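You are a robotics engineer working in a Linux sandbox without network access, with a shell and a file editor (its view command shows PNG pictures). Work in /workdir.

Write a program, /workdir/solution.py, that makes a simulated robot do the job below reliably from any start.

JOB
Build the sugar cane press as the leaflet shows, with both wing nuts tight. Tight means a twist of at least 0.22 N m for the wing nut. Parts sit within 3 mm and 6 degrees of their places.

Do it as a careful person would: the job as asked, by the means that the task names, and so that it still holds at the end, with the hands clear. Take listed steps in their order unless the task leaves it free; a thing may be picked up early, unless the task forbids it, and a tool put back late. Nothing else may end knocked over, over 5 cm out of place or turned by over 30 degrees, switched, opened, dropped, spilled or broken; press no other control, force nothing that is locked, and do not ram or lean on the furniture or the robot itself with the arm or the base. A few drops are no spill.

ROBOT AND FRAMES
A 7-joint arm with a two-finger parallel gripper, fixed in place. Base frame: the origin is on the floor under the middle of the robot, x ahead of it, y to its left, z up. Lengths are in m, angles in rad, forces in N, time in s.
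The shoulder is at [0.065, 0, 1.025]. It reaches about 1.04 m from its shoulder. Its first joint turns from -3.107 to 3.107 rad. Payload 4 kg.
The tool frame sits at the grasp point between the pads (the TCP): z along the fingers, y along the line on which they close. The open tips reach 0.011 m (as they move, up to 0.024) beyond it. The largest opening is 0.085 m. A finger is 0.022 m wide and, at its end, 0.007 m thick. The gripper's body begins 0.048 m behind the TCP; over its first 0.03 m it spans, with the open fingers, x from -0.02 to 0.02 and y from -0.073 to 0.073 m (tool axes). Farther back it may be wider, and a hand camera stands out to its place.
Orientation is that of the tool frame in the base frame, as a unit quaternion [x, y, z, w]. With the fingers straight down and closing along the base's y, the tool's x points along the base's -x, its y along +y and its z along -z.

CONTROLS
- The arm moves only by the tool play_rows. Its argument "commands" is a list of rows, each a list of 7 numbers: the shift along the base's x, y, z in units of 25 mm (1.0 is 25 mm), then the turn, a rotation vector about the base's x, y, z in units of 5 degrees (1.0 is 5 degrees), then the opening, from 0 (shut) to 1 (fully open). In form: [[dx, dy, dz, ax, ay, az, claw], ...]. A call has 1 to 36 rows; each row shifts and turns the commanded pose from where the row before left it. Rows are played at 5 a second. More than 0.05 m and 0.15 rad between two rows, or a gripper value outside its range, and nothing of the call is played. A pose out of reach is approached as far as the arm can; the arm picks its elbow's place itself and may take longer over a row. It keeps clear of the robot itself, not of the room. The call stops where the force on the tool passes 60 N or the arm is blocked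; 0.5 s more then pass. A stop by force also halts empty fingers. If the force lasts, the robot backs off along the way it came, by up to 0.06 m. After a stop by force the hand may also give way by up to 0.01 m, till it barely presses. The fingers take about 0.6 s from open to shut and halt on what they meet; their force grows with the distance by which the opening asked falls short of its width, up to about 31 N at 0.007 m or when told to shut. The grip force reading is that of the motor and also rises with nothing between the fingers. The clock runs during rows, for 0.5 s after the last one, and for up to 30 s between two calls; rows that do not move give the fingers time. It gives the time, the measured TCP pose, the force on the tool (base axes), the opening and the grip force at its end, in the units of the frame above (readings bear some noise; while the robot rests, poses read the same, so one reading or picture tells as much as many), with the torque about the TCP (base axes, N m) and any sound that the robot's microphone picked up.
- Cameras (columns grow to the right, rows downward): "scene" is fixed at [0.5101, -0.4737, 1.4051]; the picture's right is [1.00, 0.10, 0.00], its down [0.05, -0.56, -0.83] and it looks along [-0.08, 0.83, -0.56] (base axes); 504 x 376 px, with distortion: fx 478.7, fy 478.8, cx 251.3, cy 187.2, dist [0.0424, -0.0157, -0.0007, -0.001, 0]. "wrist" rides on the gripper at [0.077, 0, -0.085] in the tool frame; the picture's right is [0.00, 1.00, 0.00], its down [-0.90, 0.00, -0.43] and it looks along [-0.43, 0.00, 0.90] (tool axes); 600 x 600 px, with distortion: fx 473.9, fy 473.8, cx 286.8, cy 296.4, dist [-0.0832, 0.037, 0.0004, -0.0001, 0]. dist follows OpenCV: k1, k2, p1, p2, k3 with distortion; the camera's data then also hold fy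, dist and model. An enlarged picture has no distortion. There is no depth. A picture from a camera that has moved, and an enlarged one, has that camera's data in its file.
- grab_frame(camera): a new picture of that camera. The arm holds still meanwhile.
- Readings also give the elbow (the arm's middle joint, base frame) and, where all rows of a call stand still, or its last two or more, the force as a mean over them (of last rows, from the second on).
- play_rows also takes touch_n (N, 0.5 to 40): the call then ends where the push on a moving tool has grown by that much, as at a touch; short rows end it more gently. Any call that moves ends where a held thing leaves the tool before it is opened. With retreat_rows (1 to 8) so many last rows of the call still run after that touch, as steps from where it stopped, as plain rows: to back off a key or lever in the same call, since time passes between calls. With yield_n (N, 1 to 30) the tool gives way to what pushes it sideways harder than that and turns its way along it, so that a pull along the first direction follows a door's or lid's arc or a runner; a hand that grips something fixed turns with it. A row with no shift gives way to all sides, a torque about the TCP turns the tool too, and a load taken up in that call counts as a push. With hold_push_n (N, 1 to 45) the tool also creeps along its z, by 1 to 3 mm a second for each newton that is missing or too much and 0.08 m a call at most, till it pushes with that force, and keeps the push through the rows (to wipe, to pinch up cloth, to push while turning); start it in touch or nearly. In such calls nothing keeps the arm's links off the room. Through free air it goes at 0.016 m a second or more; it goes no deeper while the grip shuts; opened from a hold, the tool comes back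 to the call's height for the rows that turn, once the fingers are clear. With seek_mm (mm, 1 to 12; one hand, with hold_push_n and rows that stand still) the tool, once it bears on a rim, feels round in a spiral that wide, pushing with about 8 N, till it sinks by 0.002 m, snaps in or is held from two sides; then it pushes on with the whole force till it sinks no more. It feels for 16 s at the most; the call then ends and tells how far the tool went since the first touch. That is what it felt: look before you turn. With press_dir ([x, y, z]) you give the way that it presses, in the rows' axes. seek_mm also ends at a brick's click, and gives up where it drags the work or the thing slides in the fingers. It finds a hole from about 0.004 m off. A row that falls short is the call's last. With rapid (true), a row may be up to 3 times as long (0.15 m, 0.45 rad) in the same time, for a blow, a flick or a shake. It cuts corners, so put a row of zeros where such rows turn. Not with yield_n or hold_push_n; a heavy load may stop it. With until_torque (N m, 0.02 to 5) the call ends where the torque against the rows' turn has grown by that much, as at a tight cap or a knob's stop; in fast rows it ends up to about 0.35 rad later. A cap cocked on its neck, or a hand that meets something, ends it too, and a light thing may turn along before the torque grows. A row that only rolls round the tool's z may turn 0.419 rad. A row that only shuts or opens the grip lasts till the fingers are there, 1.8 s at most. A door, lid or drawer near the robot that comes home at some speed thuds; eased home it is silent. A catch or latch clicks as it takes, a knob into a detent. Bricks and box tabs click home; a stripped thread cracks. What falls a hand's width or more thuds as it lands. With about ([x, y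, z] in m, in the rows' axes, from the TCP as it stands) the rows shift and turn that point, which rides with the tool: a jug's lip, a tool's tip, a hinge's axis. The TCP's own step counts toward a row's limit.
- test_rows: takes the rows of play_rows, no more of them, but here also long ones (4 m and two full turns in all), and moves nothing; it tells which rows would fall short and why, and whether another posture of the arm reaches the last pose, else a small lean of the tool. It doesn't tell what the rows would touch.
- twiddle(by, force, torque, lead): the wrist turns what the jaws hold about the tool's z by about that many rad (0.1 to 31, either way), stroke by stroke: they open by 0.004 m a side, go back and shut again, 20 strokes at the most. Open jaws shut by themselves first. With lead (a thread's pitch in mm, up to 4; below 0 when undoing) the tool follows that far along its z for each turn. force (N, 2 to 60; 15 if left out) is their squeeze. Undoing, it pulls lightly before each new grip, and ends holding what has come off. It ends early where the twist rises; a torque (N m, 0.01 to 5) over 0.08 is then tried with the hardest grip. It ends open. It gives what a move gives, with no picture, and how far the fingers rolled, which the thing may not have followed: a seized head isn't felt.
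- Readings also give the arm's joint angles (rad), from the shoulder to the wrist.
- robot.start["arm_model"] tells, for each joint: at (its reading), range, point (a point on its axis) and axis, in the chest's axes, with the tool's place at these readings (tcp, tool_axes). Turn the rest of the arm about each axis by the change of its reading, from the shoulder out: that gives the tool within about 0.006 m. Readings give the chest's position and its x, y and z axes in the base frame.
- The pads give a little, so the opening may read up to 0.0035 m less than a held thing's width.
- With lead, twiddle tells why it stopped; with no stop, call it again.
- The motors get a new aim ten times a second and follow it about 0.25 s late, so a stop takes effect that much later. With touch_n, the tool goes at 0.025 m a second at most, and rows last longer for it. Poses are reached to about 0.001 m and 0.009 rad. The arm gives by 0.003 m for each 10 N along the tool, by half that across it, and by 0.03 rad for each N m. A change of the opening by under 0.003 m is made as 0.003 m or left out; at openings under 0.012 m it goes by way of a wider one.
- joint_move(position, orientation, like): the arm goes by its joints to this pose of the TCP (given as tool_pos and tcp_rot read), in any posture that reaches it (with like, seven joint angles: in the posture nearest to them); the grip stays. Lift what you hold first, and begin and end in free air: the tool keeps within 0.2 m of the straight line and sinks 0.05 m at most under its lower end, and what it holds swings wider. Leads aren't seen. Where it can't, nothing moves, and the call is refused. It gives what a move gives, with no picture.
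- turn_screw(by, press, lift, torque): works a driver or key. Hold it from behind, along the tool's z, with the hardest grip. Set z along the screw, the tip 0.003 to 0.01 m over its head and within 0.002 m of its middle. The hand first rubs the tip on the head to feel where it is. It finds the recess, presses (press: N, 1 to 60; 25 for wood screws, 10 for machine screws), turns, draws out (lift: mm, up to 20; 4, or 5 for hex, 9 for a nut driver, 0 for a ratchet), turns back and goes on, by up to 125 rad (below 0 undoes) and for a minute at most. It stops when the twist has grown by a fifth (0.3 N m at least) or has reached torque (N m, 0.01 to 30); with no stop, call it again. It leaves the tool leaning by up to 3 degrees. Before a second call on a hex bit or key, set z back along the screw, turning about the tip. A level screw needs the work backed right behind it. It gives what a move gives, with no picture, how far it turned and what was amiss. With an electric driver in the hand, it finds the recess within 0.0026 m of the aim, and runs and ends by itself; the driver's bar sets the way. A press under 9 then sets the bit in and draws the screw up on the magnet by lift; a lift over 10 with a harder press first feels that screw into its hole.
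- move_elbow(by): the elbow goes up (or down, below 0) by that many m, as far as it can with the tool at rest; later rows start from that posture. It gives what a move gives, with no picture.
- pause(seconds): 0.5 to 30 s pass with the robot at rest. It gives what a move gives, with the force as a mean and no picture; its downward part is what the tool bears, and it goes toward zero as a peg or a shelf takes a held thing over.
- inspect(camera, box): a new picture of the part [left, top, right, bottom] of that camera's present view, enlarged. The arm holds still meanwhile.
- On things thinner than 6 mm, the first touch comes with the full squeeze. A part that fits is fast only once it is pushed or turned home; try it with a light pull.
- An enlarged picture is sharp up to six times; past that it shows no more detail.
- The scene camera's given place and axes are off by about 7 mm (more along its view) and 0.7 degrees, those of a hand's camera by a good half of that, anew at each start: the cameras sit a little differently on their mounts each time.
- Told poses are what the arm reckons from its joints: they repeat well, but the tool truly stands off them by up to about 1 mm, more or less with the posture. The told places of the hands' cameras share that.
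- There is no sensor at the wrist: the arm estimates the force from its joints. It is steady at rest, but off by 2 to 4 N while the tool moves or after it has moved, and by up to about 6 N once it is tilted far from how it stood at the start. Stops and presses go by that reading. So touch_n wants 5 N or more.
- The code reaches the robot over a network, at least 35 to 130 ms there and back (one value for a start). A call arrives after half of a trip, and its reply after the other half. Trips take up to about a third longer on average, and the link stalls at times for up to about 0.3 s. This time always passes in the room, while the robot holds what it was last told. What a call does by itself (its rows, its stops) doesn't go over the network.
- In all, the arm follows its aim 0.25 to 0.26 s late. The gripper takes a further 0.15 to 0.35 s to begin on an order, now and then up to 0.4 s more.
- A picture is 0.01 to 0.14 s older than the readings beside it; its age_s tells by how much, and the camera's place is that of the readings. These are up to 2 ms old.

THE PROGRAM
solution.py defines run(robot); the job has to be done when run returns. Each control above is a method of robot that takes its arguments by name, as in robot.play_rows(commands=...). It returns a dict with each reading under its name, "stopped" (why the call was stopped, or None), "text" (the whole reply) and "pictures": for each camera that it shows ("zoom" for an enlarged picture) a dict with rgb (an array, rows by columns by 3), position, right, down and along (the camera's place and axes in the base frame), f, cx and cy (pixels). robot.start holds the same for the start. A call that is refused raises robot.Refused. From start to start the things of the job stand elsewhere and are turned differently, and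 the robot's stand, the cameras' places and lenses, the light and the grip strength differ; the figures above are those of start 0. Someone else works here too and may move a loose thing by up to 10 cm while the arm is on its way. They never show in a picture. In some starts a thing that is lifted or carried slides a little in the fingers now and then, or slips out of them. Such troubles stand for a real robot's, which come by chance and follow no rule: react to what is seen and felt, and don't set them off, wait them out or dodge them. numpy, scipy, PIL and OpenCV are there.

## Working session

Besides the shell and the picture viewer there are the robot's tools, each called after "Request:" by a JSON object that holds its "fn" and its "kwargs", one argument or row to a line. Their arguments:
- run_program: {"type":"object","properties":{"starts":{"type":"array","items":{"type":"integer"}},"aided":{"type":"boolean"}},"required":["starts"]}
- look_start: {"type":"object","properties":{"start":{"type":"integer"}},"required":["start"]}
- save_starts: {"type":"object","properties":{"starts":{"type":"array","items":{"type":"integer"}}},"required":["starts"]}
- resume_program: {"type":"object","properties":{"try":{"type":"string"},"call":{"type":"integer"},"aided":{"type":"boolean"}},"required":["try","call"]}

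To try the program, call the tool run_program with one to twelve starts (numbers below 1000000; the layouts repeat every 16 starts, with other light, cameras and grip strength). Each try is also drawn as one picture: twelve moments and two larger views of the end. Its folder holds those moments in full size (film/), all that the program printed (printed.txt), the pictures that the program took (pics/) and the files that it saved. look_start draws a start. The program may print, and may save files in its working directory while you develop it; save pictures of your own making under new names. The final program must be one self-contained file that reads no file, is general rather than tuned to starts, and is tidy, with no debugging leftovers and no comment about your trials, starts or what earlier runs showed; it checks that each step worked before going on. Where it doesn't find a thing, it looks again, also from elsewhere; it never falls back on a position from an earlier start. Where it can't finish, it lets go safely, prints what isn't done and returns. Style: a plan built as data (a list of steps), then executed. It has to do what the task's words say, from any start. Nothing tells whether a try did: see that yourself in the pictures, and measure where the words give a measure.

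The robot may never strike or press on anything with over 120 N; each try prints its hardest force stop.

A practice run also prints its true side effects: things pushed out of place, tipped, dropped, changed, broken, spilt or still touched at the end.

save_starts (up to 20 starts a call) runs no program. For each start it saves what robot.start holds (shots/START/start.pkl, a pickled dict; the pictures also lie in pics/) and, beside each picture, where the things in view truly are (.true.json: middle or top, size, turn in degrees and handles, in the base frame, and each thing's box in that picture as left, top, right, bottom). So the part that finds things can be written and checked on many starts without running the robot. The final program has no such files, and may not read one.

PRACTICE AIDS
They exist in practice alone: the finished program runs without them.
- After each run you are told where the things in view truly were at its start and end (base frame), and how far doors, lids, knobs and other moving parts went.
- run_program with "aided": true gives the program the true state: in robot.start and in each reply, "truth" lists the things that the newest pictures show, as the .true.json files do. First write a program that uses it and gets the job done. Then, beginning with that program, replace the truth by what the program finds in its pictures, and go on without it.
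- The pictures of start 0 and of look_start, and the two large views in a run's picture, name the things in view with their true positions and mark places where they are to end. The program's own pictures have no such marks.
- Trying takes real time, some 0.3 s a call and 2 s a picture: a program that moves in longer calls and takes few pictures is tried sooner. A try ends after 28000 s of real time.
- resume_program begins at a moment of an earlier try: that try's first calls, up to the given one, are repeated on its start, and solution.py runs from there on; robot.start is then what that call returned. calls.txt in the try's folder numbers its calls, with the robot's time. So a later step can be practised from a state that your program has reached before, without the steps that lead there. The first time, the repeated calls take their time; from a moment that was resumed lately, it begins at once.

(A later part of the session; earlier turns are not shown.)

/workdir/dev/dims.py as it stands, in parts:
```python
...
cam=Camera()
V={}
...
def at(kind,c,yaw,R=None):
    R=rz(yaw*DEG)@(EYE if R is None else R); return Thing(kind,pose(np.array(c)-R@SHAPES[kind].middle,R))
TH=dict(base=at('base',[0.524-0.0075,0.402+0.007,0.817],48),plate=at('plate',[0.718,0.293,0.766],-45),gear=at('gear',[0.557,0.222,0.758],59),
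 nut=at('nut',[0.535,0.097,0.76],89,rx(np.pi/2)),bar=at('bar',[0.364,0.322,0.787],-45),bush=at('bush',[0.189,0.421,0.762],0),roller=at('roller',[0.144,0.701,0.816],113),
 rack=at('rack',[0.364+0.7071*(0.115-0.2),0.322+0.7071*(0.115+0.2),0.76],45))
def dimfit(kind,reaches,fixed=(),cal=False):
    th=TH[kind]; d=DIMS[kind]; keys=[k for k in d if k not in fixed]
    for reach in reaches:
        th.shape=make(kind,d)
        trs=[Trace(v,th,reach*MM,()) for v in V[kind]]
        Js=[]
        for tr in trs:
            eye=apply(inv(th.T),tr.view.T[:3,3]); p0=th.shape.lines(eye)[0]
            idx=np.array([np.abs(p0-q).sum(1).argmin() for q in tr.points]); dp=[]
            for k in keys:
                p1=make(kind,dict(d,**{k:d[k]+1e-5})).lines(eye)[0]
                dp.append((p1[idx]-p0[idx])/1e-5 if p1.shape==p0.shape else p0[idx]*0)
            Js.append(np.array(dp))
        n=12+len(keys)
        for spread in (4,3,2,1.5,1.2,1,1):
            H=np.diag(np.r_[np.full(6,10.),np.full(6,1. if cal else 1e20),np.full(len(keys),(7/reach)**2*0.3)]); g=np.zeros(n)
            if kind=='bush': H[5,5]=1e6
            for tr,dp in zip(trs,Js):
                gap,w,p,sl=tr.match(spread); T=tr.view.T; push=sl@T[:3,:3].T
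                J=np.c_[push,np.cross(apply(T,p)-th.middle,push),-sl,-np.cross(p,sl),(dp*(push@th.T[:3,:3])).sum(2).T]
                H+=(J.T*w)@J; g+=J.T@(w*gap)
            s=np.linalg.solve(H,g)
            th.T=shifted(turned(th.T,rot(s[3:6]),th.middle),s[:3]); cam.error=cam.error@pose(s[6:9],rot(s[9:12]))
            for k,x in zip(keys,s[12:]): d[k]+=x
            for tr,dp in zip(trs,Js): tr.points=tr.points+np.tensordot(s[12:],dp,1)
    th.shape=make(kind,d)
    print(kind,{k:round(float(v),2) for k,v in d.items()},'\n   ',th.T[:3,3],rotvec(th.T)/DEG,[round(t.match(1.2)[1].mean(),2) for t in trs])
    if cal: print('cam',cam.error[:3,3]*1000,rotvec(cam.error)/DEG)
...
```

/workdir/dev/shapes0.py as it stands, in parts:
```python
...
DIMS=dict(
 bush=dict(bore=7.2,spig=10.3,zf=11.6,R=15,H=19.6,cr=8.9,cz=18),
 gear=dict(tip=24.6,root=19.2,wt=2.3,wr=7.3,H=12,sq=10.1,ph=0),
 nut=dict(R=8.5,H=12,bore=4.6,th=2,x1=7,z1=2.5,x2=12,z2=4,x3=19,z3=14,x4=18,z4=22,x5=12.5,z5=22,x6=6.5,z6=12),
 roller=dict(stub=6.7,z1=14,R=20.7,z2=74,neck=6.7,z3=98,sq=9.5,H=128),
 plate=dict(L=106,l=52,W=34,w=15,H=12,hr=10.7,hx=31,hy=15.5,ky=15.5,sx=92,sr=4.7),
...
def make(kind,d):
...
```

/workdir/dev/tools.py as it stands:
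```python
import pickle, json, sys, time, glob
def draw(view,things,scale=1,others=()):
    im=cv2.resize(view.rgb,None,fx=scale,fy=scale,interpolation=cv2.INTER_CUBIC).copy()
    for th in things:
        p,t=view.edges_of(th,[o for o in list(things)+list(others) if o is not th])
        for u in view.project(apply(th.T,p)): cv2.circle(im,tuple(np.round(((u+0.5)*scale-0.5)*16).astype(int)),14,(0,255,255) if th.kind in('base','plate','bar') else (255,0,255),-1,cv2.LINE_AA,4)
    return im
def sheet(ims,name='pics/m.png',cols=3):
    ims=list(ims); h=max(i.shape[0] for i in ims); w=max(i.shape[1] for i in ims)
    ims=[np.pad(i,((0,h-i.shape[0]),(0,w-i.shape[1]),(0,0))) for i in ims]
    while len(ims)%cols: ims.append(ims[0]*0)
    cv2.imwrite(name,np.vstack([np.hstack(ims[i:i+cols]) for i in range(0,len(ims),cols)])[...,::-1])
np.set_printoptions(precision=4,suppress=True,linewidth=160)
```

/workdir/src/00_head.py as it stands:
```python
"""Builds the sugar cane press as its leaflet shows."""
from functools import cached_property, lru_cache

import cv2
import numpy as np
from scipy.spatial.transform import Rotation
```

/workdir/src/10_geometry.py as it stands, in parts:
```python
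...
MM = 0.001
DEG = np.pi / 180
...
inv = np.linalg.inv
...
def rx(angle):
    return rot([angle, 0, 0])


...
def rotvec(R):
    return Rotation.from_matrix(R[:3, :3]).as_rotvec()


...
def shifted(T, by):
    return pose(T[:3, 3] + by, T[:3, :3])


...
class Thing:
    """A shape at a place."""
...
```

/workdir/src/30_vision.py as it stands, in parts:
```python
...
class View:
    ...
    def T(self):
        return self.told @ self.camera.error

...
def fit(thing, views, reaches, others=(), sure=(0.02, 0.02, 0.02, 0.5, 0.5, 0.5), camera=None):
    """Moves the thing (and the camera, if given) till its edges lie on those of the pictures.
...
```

View /workdir/pics/m.png

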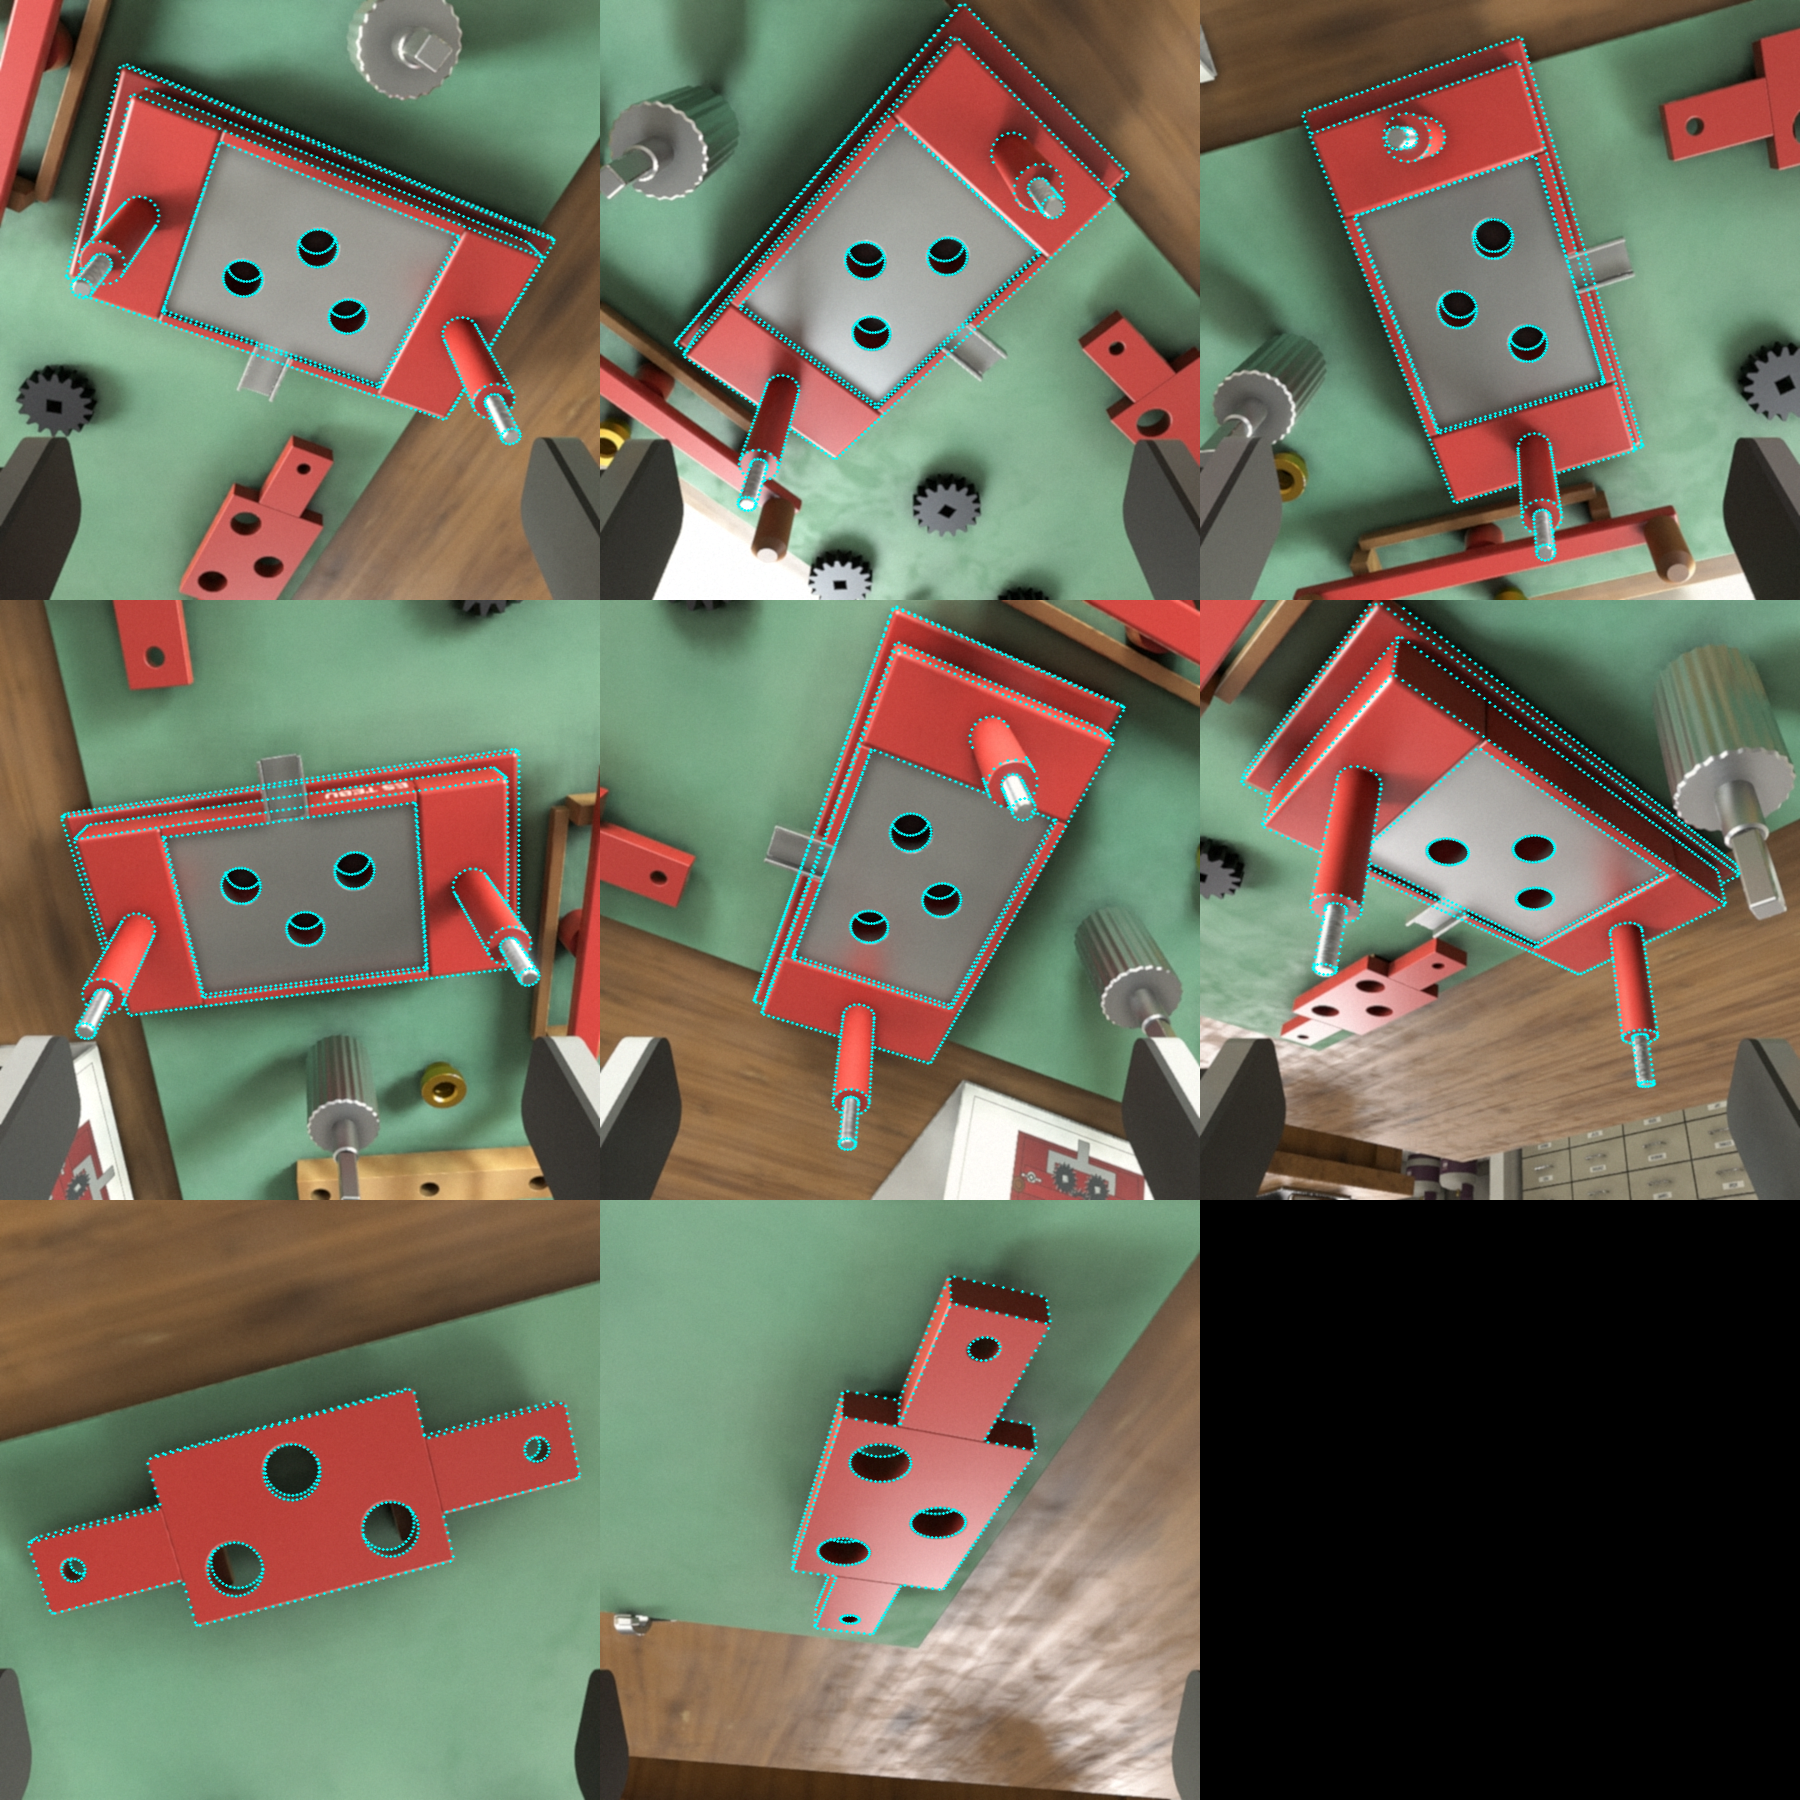

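```bash
cd /workdir; cat > dev/dims2.py <<'E'
__name__='x'; exec(open('dev/dims.py').read())
fit(TH['plate'],V['plate'],[12,8,5],camera=cam); dimfit('plate',[5,3,2,2],cal=True)
fit(TH['base'],V['base'],[12,8]); dimfit('base',[10,8,6,5,3,2],cal=False); dimfit('base',[3,2,1.5],cal=True)
dimfit('plate',[2,2])
for v in V['base']:
    th=Thing('base',TH['base'].T,TH['base'].shape); fit(th,[v],[3,1.5]); print((th.T[:3,3]+30*MM*th.T[:3,2]-TH['base'].T[:3,3]-30*MM*TH['base'].T[:3,2])*1000,rotvec(th.T@inv(TH['base'].T))/DEG)
for k,r in (('gear',[2,1.5,1,0.7]),('nut',[3,2,1.5,1,0.7]),('bush',[2,1.5,1,0.7]),('roller',[5,3,2,1.5]),('bar',[8,6,4,3,2]),('rack',[12,8,6,4,3,2])):
    if k=='nut':
        best=None
        for y in (89,89+180):
            t=fit(at('nut',[0.535,0.097,0.76],y,rx(np.pi/2)),V[k],[6,3,2]); print(t.score)
            if best is None or t.score>best.score: best=t
        TH[k]=best
    fit(TH[k],V[k],[max(5,r[0]),r[0]],sure=(0.02,0.02,0.02,0.01,0.01,0.1)); dimfit(k,r)
sheet([draw(v,[TH[k]]) for k in('gear','nut','bush') for v in V[k][:3]])
sheet([draw(v,[TH[k]]) for k in('roller','bar','rack') for v in V[k][:3]],'pics/m2.png')
E
python3 dev/dims2.py | sed 's/np.float64//g'
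```

```text
plate {'L': 105.62, 'l': 51.96, 'W': 34.06, 'w': 14.69, 'H': 11.51, 'hr': 10.72, 'hx': 31.04, 'hy': 15.84, 'ky': 15.25, 'sx': 91.88, 'sr': 4.63} 
    [0.7192 0.2922 0.7609] [ -0.3096   0.365  -45.1159] [(0.73), (0.74)]
cam [-0.4437 -3.8457  3.9893] [ 0.1066  0.1304 -0.0899]
base {'L': 124.9, 'W': 61.97, 'z1': 7.48, 'L2': 111.44, 'W2': 55.63, 'z2': 31.73, 'tl': 65.62, 'tw': 49.83, 'zt': 28.17, 'hr': 10.62, 'hx': 31.01, 'hy': 15.67, 'ky': 15.34, 'sx': 91.69, 'pr': 9.41, 'zp': 98.73, 'sr': 3.96, 'H': 124.47, 'spw': 11.0, 'spy': 82.0} 
    [0.5172 0.408  0.7585] [ 0.1696 -0.0584 48.4142] [(0.64), (0.63), (0.66), (0.56), (0.65), (0.66), (0.58), (0.68), (0.61), (0.51), (0.55), (0.63)]
base {'L': 119.19, 'W': 58.95, 'z1': 8.09, 'L2': 106.56, 'W2': 53.28, 'z2': 31.35, 'tl': 62.82, 'tw': 47.78, 'zt': 27.83, 'hr': 10.27, 'hx': 29.67, 'hy': 14.89, 'ky': 14.78, 'sx': 87.82, 'pr': 9.06, 'zp': 94.99, 'sr': 3.87, 'H': 119.33, 'spw': 11.0, 'spy': 82.0} 
    [0.5176 0.4077 0.7599] [ 0.142  -0.0883 48.2144] [(0.63), (0.65), (0.64), (0.58), (0.65), (0.67), (0.57), (0.68), (0.59), (0.53), (0.52), (0.59)]
cam [-0.106  -5.2008 17.8106] [-0.1635  0.0342  0.0685]
plate {'L': 104.07, 'l': 49.56, 'W': 32.49, 'w': 14.21, 'H': 11.18, 'hr': 10.24, 'hx': 29.6, 'hy': 15.04, 'ky': 14.67, 'sx': 90.15, 'sr': 6.56} 
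    [0.7191 0.2922 0.7609] [ -0.3801   0.2314 -45.2738] [(0.62), (0.59)]
[-0.0151 -0.2277 -0.676 ] [-0.0413 -0.0675 -0.005 ]
[ 0.0069  0.0512 -0.0014] [-0.1298  0.1108  0.0203]
[-0.0179  0.2881  0.3842] [0.0824 0.0591 0.0536]
[ 0.1505 -0.0694  0.1726] [0.0384 0.0064 0.0019]
[ 0.1244  0.2274 -0.1798] [-0.0549  0.075   0.0364]
[ 0.0429 -0.0449 -0.0583] [ 0.2831  0.3132 -0.0398]
[-0.282   0.2606 -1.1374] [ 0.0978  0.1013 -0.058 ]
[-0.0435  0.0253  0.0398] [-0.2593  0.1424  0.0918]
[ 0.0211 -0.1903  0.087 ] [-0.403  -0.0125  0.0059]
[-0.1549  0.4534 -0.1313] [-0.5776 -0.1196  0.043 ]
[ 0.0735 -0.4793 -0.2446] [-0.0191 -0.0682 -0.1295]
[-0.4098 -0.0645  0.2413] [ 0.0072  0.0157 -0.0768]
gear {'tip': 22.96, 'root': 17.92, 'wt': 2.47, 'wr': 7.68, 'H': 11.26, 'sq': 9.66, 'ph': -1.11} 
    [0.558  0.2212 0.7529] [ 0.0217 -0.0426 60.0387] [(0.46), (0.15), (0.57), (0.78)]
0.30442490384305115
0.12174222440257006
nut {'R': 7.82, 'H': 11.19, 'bore': 4.48, 'th': 1.55, 'x1': 7.08, 'z1': 2.42, 'x2': 11.4, 'z2': 3.67, 'x3': 17.89, 'z3': 13.05, 'x4': 16.57, 'z4': 20.48, 'x5': 11.57, 'z5': 20.47, 'x6': 6.03, 'z6': 10.71} 
    [0.5259 0.0965 0.7612] [69.9952 68.4253 67.6826] [(0.28), (0.37), (0.47), (0.41), (0.38)]
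bush {'bore': 6.91, 'spig': 9.89, 'zf': 9.92, 'R': 14.08, 'H': 17.32, 'cr': 8.39, 'cz': 15.91} 
    [0.1902 0.4206 0.7543] [-0.0823 -0.2727 -0.4647] [(0.66), (0.71), (0.25)]
roller {'stub': 4.72, 'z1': 17.81, 'R': 18.95, 'z2': 74.64, 'neck': 5.76, 'z3': 95.55, 'sq': 8.01, 'H': 124.64} 
    [0.1453 0.7021 0.7555] [  0.3796  -0.5373 112.1774] [(0.47), (0.39)]
bar {'L': 118.56, 'w': 7.83, 'z1': 19.33, 'z2': 28.72, 'hub': 12.04, 'hubH': 19.22, 'gx': 107.95, 'gr': 10.46, 'gz': 62.1, 'tr': 5.71, 'H': 67.05} 
    [0.3651 0.3209 0.7541] [ -0.0649   0.1094 -45.2938] [(0.58), (0.64), (0.67), (0.46), (0.54)]
rack {'L': 78.22, 'W': 15.39, 'H': 18.26, 'hx': 62.99, 'hr': 7.03} 
    [0.3005 0.5389 0.7538] [ 0.7887  0.2386 44.6634] [(0.49), (0.53), (0.51)]
```

View /workdir/pics/m.png

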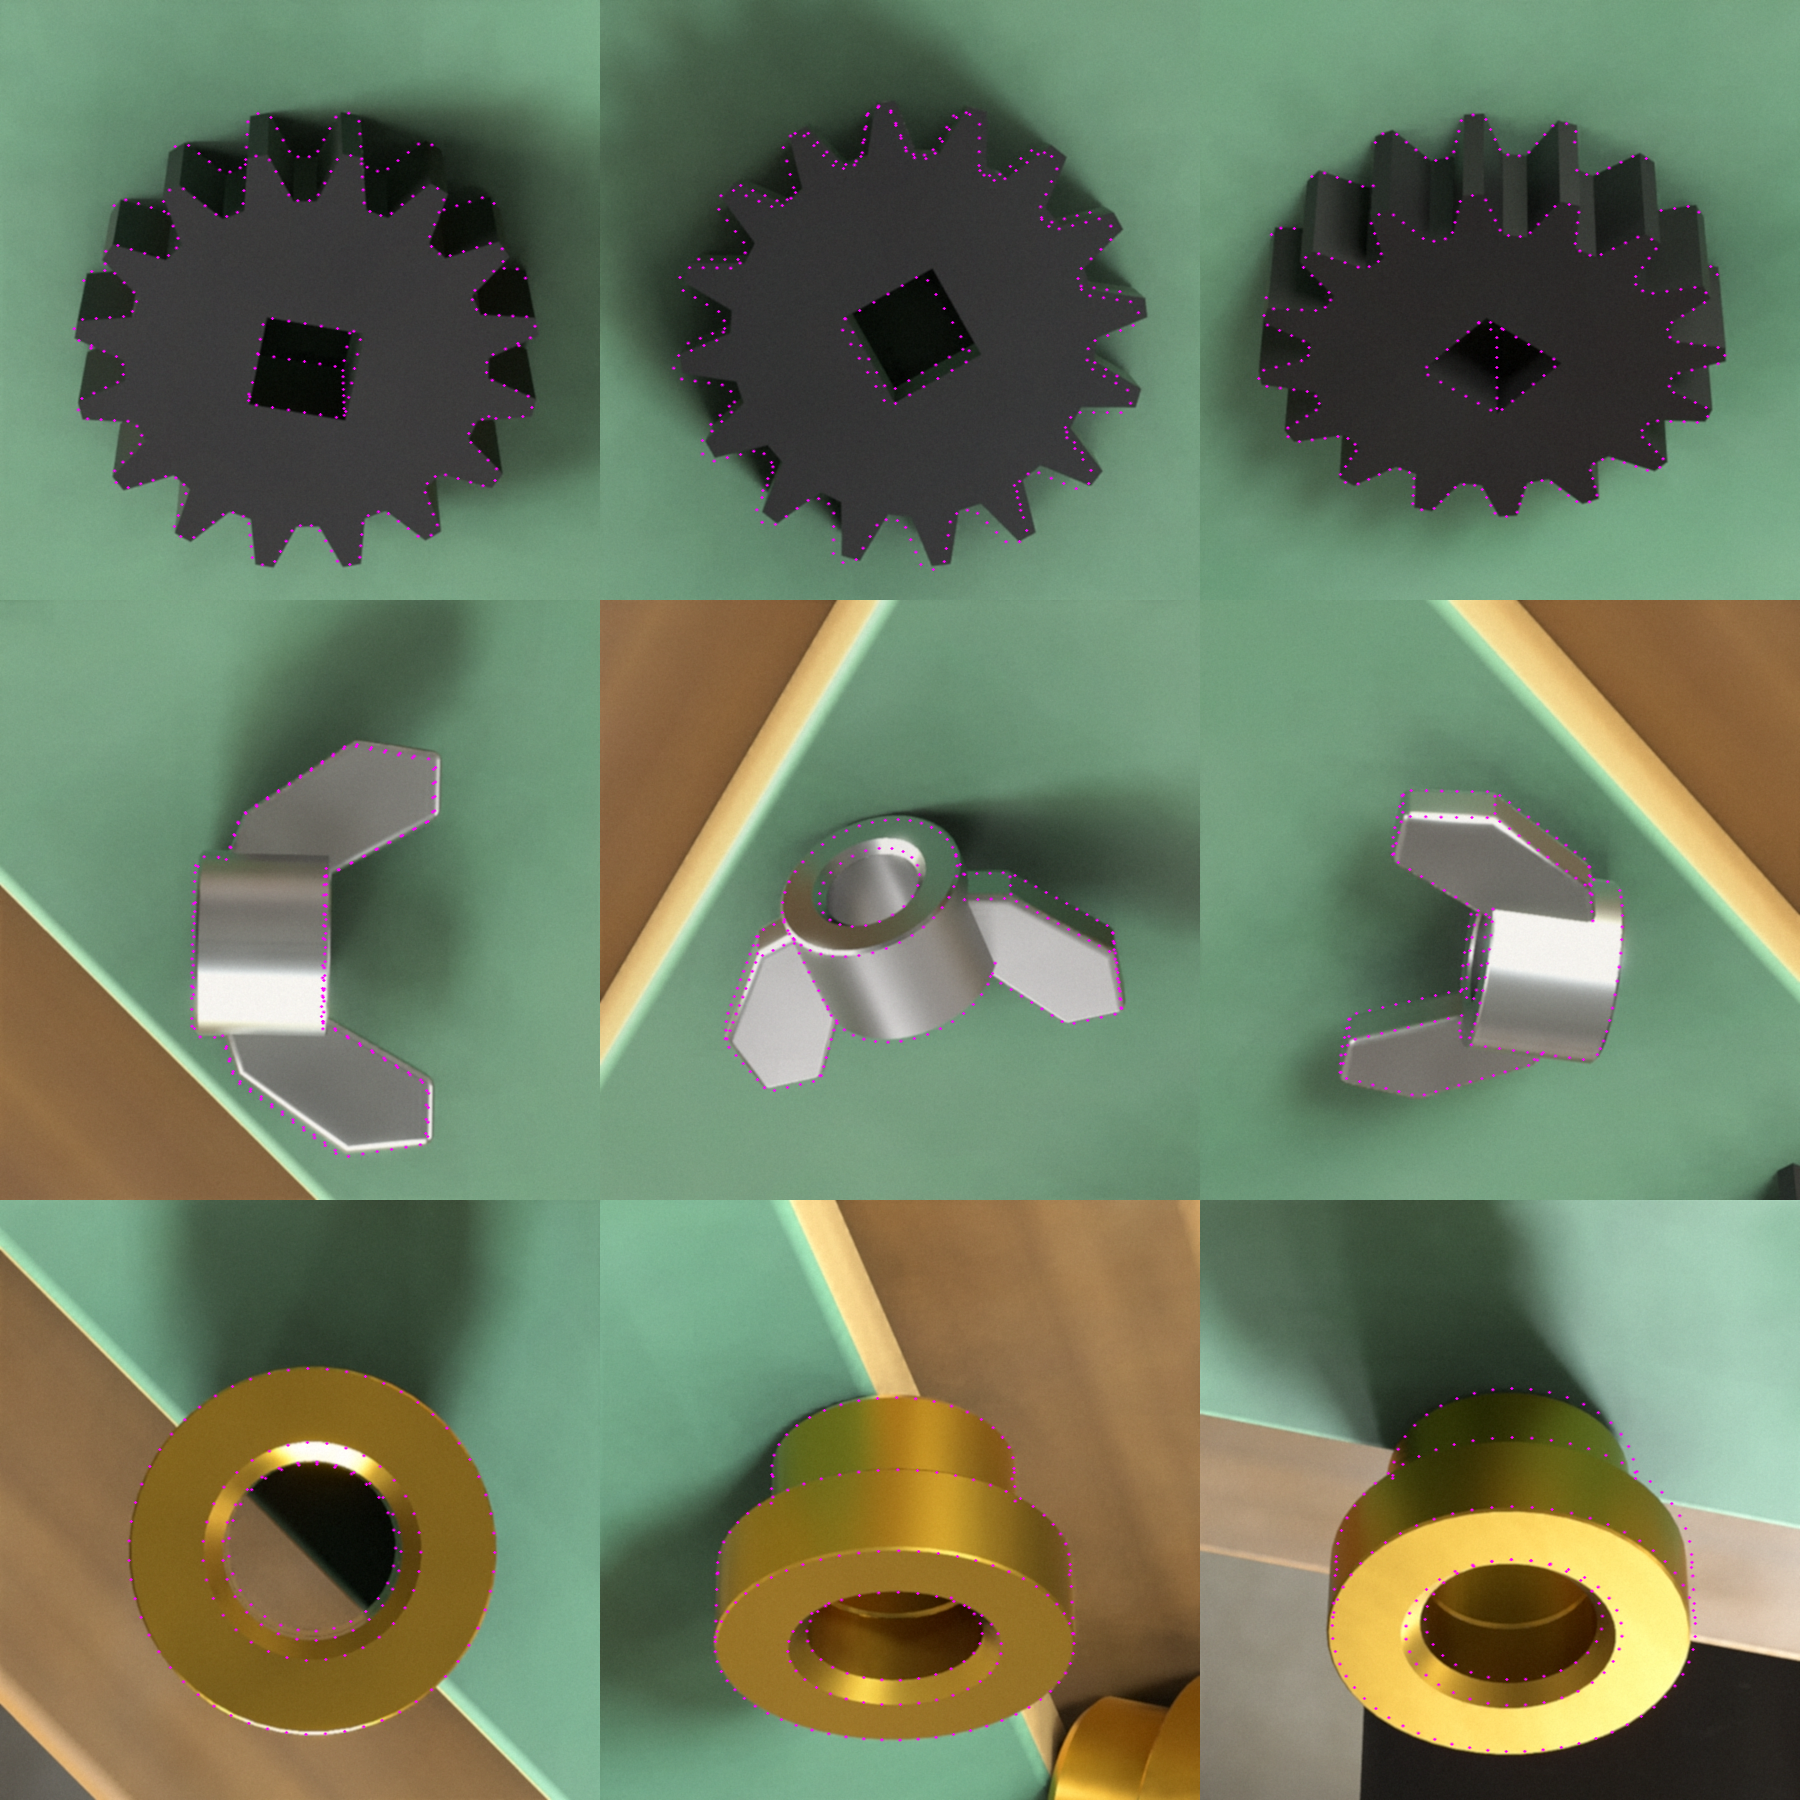

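View /workdir/pics/m2.png

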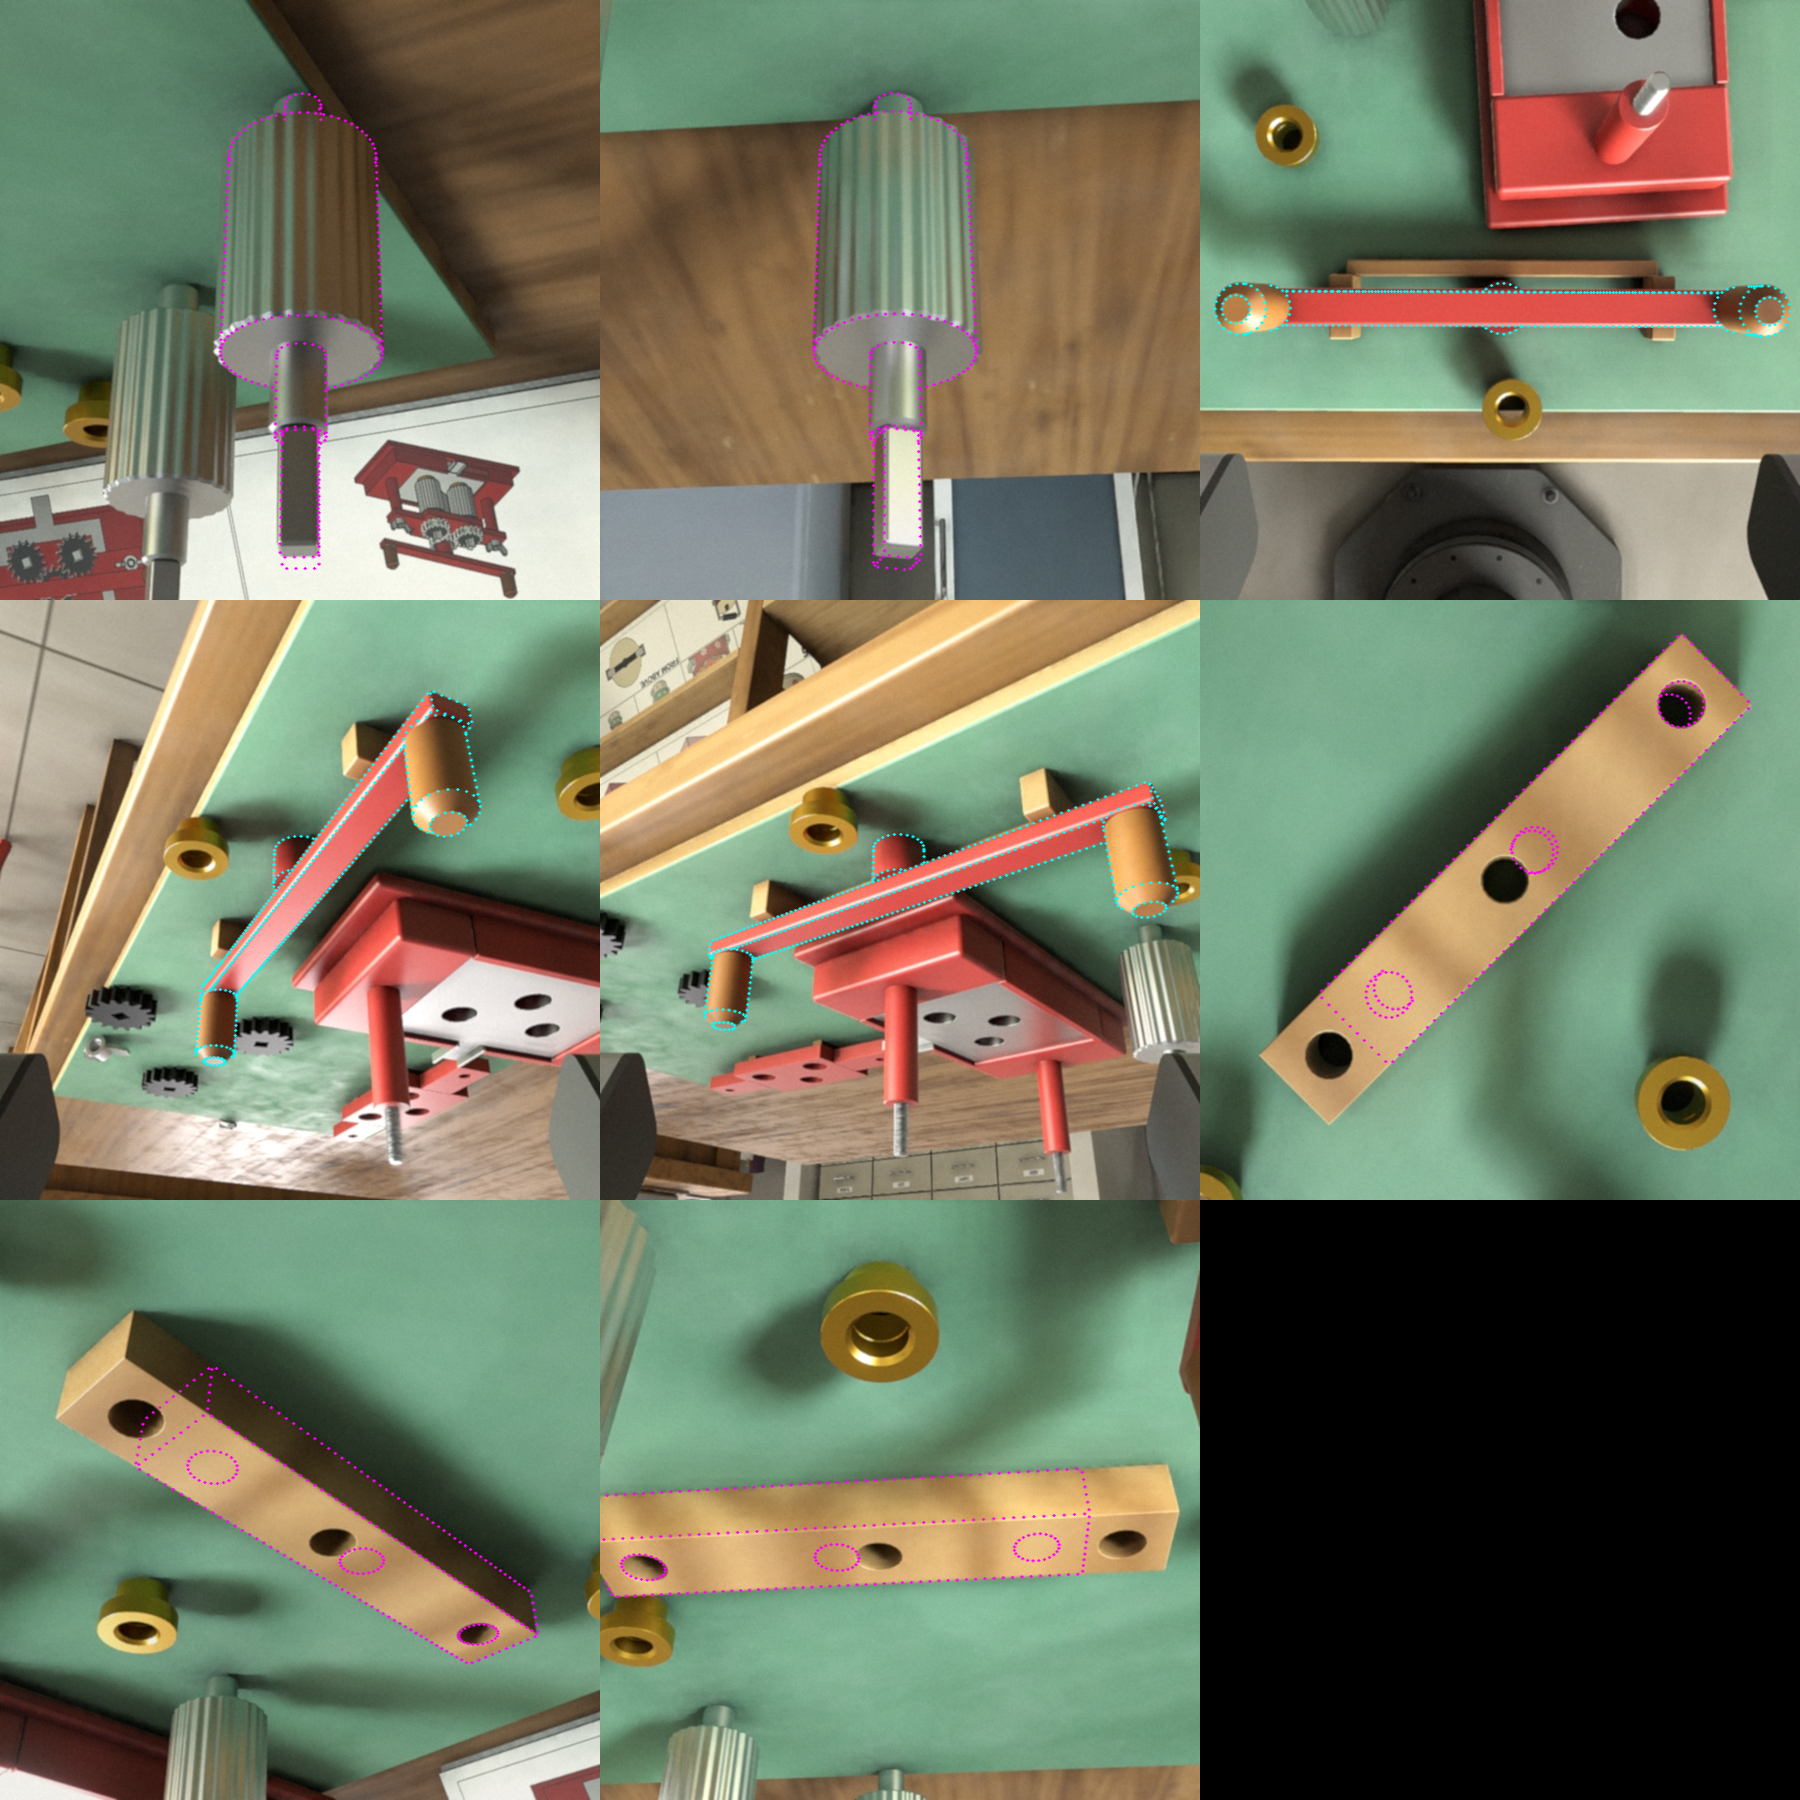

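```bash
cd /workdir; python3 - <<'E'
s=open('dev/dims.py').read()
s=s.replace("def dimfit(kind,reaches,fixed=(),cal=False):","def dimfit(kind,reaches,fixed=(),cal=False,free=False):")
s=s.replace("        th.shape=make(kind,d)\n        trs=","""        th.shape=make(kind,d)
        if free:
            for v in V[kind]:
                t2=fit(Thing(kind,th.T,th.shape),[v],[max(reach,1.5),reach],sure=(1e-4,)*3+(1e-6,)*3); v.told=shifted(v.told,th.middle-t2.middle)
        trs=""")
open('dev/dims.py','w').write(s)
E
cat > dev/dims2.py <<'E'
__name__='x'; exec(open('dev/dims.py').read())
fit(TH['plate'],V['plate'],[12,8,5],camera=cam); dimfit('plate',[5,3,2,2],cal=True)
fit(TH['base'],V['base'],[12,8]); dimfit('base',[10,8,6,5,3,2],cal=False)
DIMS['base'].update(hx=31.11,sx=92,L=125,W=62)
dimfit('base',[3,2,1.5],cal=True,fixed=['hx','sx','L','W']);dimfit('base',[1.5,1.5],free=True,fixed=['hx','sx','L','W'])
DIMS['plate'].update(hx=31.11,sx=92)
dimfit('plate',[2,2,1.5],free=True,fixed=['hx','sx'])
DIMS['rack'].update(L=92,hx=75,W=16,H=19); TH['rack']=at('rack',[0.364+0.7071*(0.1-0.2),0.322+0.7071*(0.1+0.2),0.76],45); TH['rack'].shape=make('rack',DIMS['rack'])
DIMS['roller'].update(z1=19,z2=78,z3=100,sq=9,neck=6.3,stub=6.3);TH['roller'].shape=make('roller',DIMS['roller'])
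for k,r in (('gear',[2,1.5,1,0.7,0.7]),('nut',[3,2,1.5,1,0.7,0.7]),('bush',[2,1.5,1,0.7,0.7]),('roller',[5,3,2,1.5,1.5]),('bar',[8,6,4,3,2]),('rack',[12,8,6,4,3,2])):
    fit(TH[k],V[k],[max(5,r[0]),r[0]],sure=(0.02,0.02,0.02,0.01,0.01,0.1)); dimfit(k,r[:2]); dimfit(k,r[2:],free=True)
sheet([draw(v,[TH[k]]) for k in('roller','nut') for v in V[k][:3]])
pickle.dump(cam.error,open('dev/cam0.pkl','wb'))
E
python3 dev/dims2.py | sed 's/np.float64//g' | tail -32
```

```text
    [0.5172 0.408  0.7585] [ 0.1696 -0.0584 48.4142] [(0.64), (0.63), (0.66), (0.56), (0.65), (0.66), (0.58), (0.68), (0.61), (0.51), (0.55), (0.63)]
base {'L': 125.0, 'W': 62.0, 'z1': 7.89, 'L2': 111.66, 'W2': 55.85, 'z2': 32.34, 'tl': 65.84, 'tw': 50.07, 'zt': 28.6, 'hr': 10.76, 'hx': 31.11, 'hy': 15.62, 'ky': 15.48, 'sx': 92.0, 'pr': 9.5, 'zp': 99.02, 'sr': 4.04, 'H': 124.61, 'spw': 11.0, 'spy': 82.0} 
    [0.5172 0.408  0.7581] [ 0.172  -0.0963 48.0713] [(0.63), (0.64), (0.65), (0.6), (0.64), (0.65), (0.57), (0.67), (0.6), (0.53), (0.51), (0.58)]
cam [ 0.3006 -5.1894  3.2441] [-0.1263 -0.0397  0.1948]
base {'L': 125.0, 'W': 62.0, 'z1': 7.91, 'L2': 111.63, 'W2': 55.9, 'z2': 32.37, 'tl': 65.86, 'tw': 50.01, 'zt': 28.71, 'hr': 10.78, 'hx': 31.11, 'hy': 15.6, 'ky': 15.5, 'sx': 92.0, 'pr': 9.42, 'zp': 99.39, 'sr': 4.07, 'H': 125.0, 'spw': 11.0, 'spy': 82.0} 
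    [0.5172 0.408  0.758 ] [ 0.1325 -0.0697 48.0582] [(0.65), (0.64), (0.66), (0.67), (0.66), (0.66), (0.59), (0.7), (0.63), (0.62), (0.56), (0.59)]
plate {'L': 105.79, 'l': 52.03, 'W': 34.09, 'w': 14.88, 'H': 11.54, 'hr': 10.75, 'hx': 31.11, 'hy': 15.75, 'ky': 15.41, 'sx': 92.0, 'sr': 4.63} 
    [0.7191 0.2921 0.761 ] [ -0.1504   0.0753 -45.4311] [(0.73), (0.75)]
gear {'tip': 24.34, 'root': 19.03, 'wt': 2.51, 'wr': 7.71, 'H': 11.93, 'sq': 10.24, 'ph': -1.63} 
    [0.5581 0.2212 0.7526] [ 0.0797 -0.0457 60.3984] [(0.65), (0.21), (0.52), (0.84)]
gear {'tip': 24.33, 'root': 19.02, 'wt': 2.43, 'wr': 7.67, 'H': 11.92, 'sq': 10.23, 'ph': -0.05} 
    [0.5582 0.2212 0.7526] [ 0.0154 -0.0648 58.8945] [(0.76), (0.68), (0.66), (0.8)]
nut {'R': 8.27, 'H': 11.96, 'bore': 4.63, 'th': 1.59, 'x1': 6.98, 'z1': 2.52, 'x2': 12.03, 'z2': 4.13, 'x3': 19.06, 'z3': 14.14, 'x4': 17.68, 'z4': 21.67, 'x5': 11.97, 'z5': 21.57, 'x6': 6.69, 'z6': 12.2} 
    [0.5254 0.0965 0.7614] [70.3303 68.2819 67.8093] [(0.53), (0.54), (0.59), (0.59), (0.55)]
nut {'R': 8.45, 'H': 11.81, 'bore': 4.77, 'th': 1.55, 'x1': 7.18, 'z1': 2.17, 'x2': 12.0, 'z2': 3.83, 'x3': 18.96, 'z3': 13.85, 'x4': 17.92, 'z4': 21.57, 'x5': 12.07, 'z5': 21.6, 'x6': 6.52, 'z6': 11.78} 
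    [0.5255 0.0966 0.7615] [70.7998 68.3142 67.6481] [(0.66), (0.51), (0.53), (0.49), (0.59)]
bush {'bore': 7.34, 'spig': 10.39, 'zf': 10.6, 'R': 14.88, 'H': 18.45, 'cr': 8.87, 'cz': 16.93} 
    [0.1902 0.4205 0.754 ] [ 0.0467 -0.2277 -1.3791] [(0.65), (0.72), (0.69)]
bush {'bore': 7.31, 'spig': 10.47, 'zf': 10.49, 'R': 14.88, 'H': 18.34, 'cr': 8.85, 'cz': 16.82} 
    [0.1902 0.4205 0.7541] [-0.0446 -0.198  -1.3789] [(0.6), (0.66), (0.75)]
roller {'stub': 5.56, 'z1': 18.24, 'R': 19.94, 'z2': 77.77, 'neck': 5.59, 'z3': 100.03, 'sq': 8.56, 'H': 127.95} 
    [0.1451 0.7021 0.7527] [  0.4833  -0.5053 111.3137] [(0.6), (0.61)]
roller {'stub': 4.98, 'z1': 18.35, 'R': 19.95, 'z2': 78.2, 'neck': 6.2, 'z3': 99.99, 'sq': 8.48, 'H': 128.02} 
    [0.1452 0.7022 0.7526] [  0.514   -0.5958 111.4796] [(0.49), (0.43)]
bar {'L': 123.9, 'w': 8.19, 'z1': 19.59, 'z2': 29.99, 'hub': 13.2, 'hubH': 20.24, 'gx': 112.9, 'gr': 10.86, 'gz': 65.03, 'tr': 5.95, 'H': 70.24} 
    [0.3658 0.3215 0.7526] [  0.7003  -0.1622 -45.3496] [(0.69), (0.68), (0.72), (0.67), (0.59)]
bar {'L': 124.08, 'w': 8.04, 'z1': 19.27, 'z2': 29.87, 'hub': 13.06, 'hubH': 20.29, 'gx': 112.96, 'gr': 10.89, 'gz': 65.05, 'tr': 5.98, 'H': 70.16} 
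    [0.3657 0.3215 0.7527] [  0.7302  -0.1501 -45.4391] [(0.69), (0.66), (0.66), (0.59), (0.56)]
rack {'L': 96.01, 'W': 16.22, 'H': 18.81, 'hx': 79.98, 'hr': 6.98} 
    [0.291  0.53   0.7538] [ 1.3286  0.5119 44.4924] [(0.85), (0.8), (0.73)]
rack {'L': 96.02, 'W': 16.15, 'H': 19.36, 'hx': 80.1, 'hr': 7.42} 
    [0.2912 0.5299 0.7533] [ 0.6381  0.1997 44.5331] [(0.82), (0.78), (0.74)]
```

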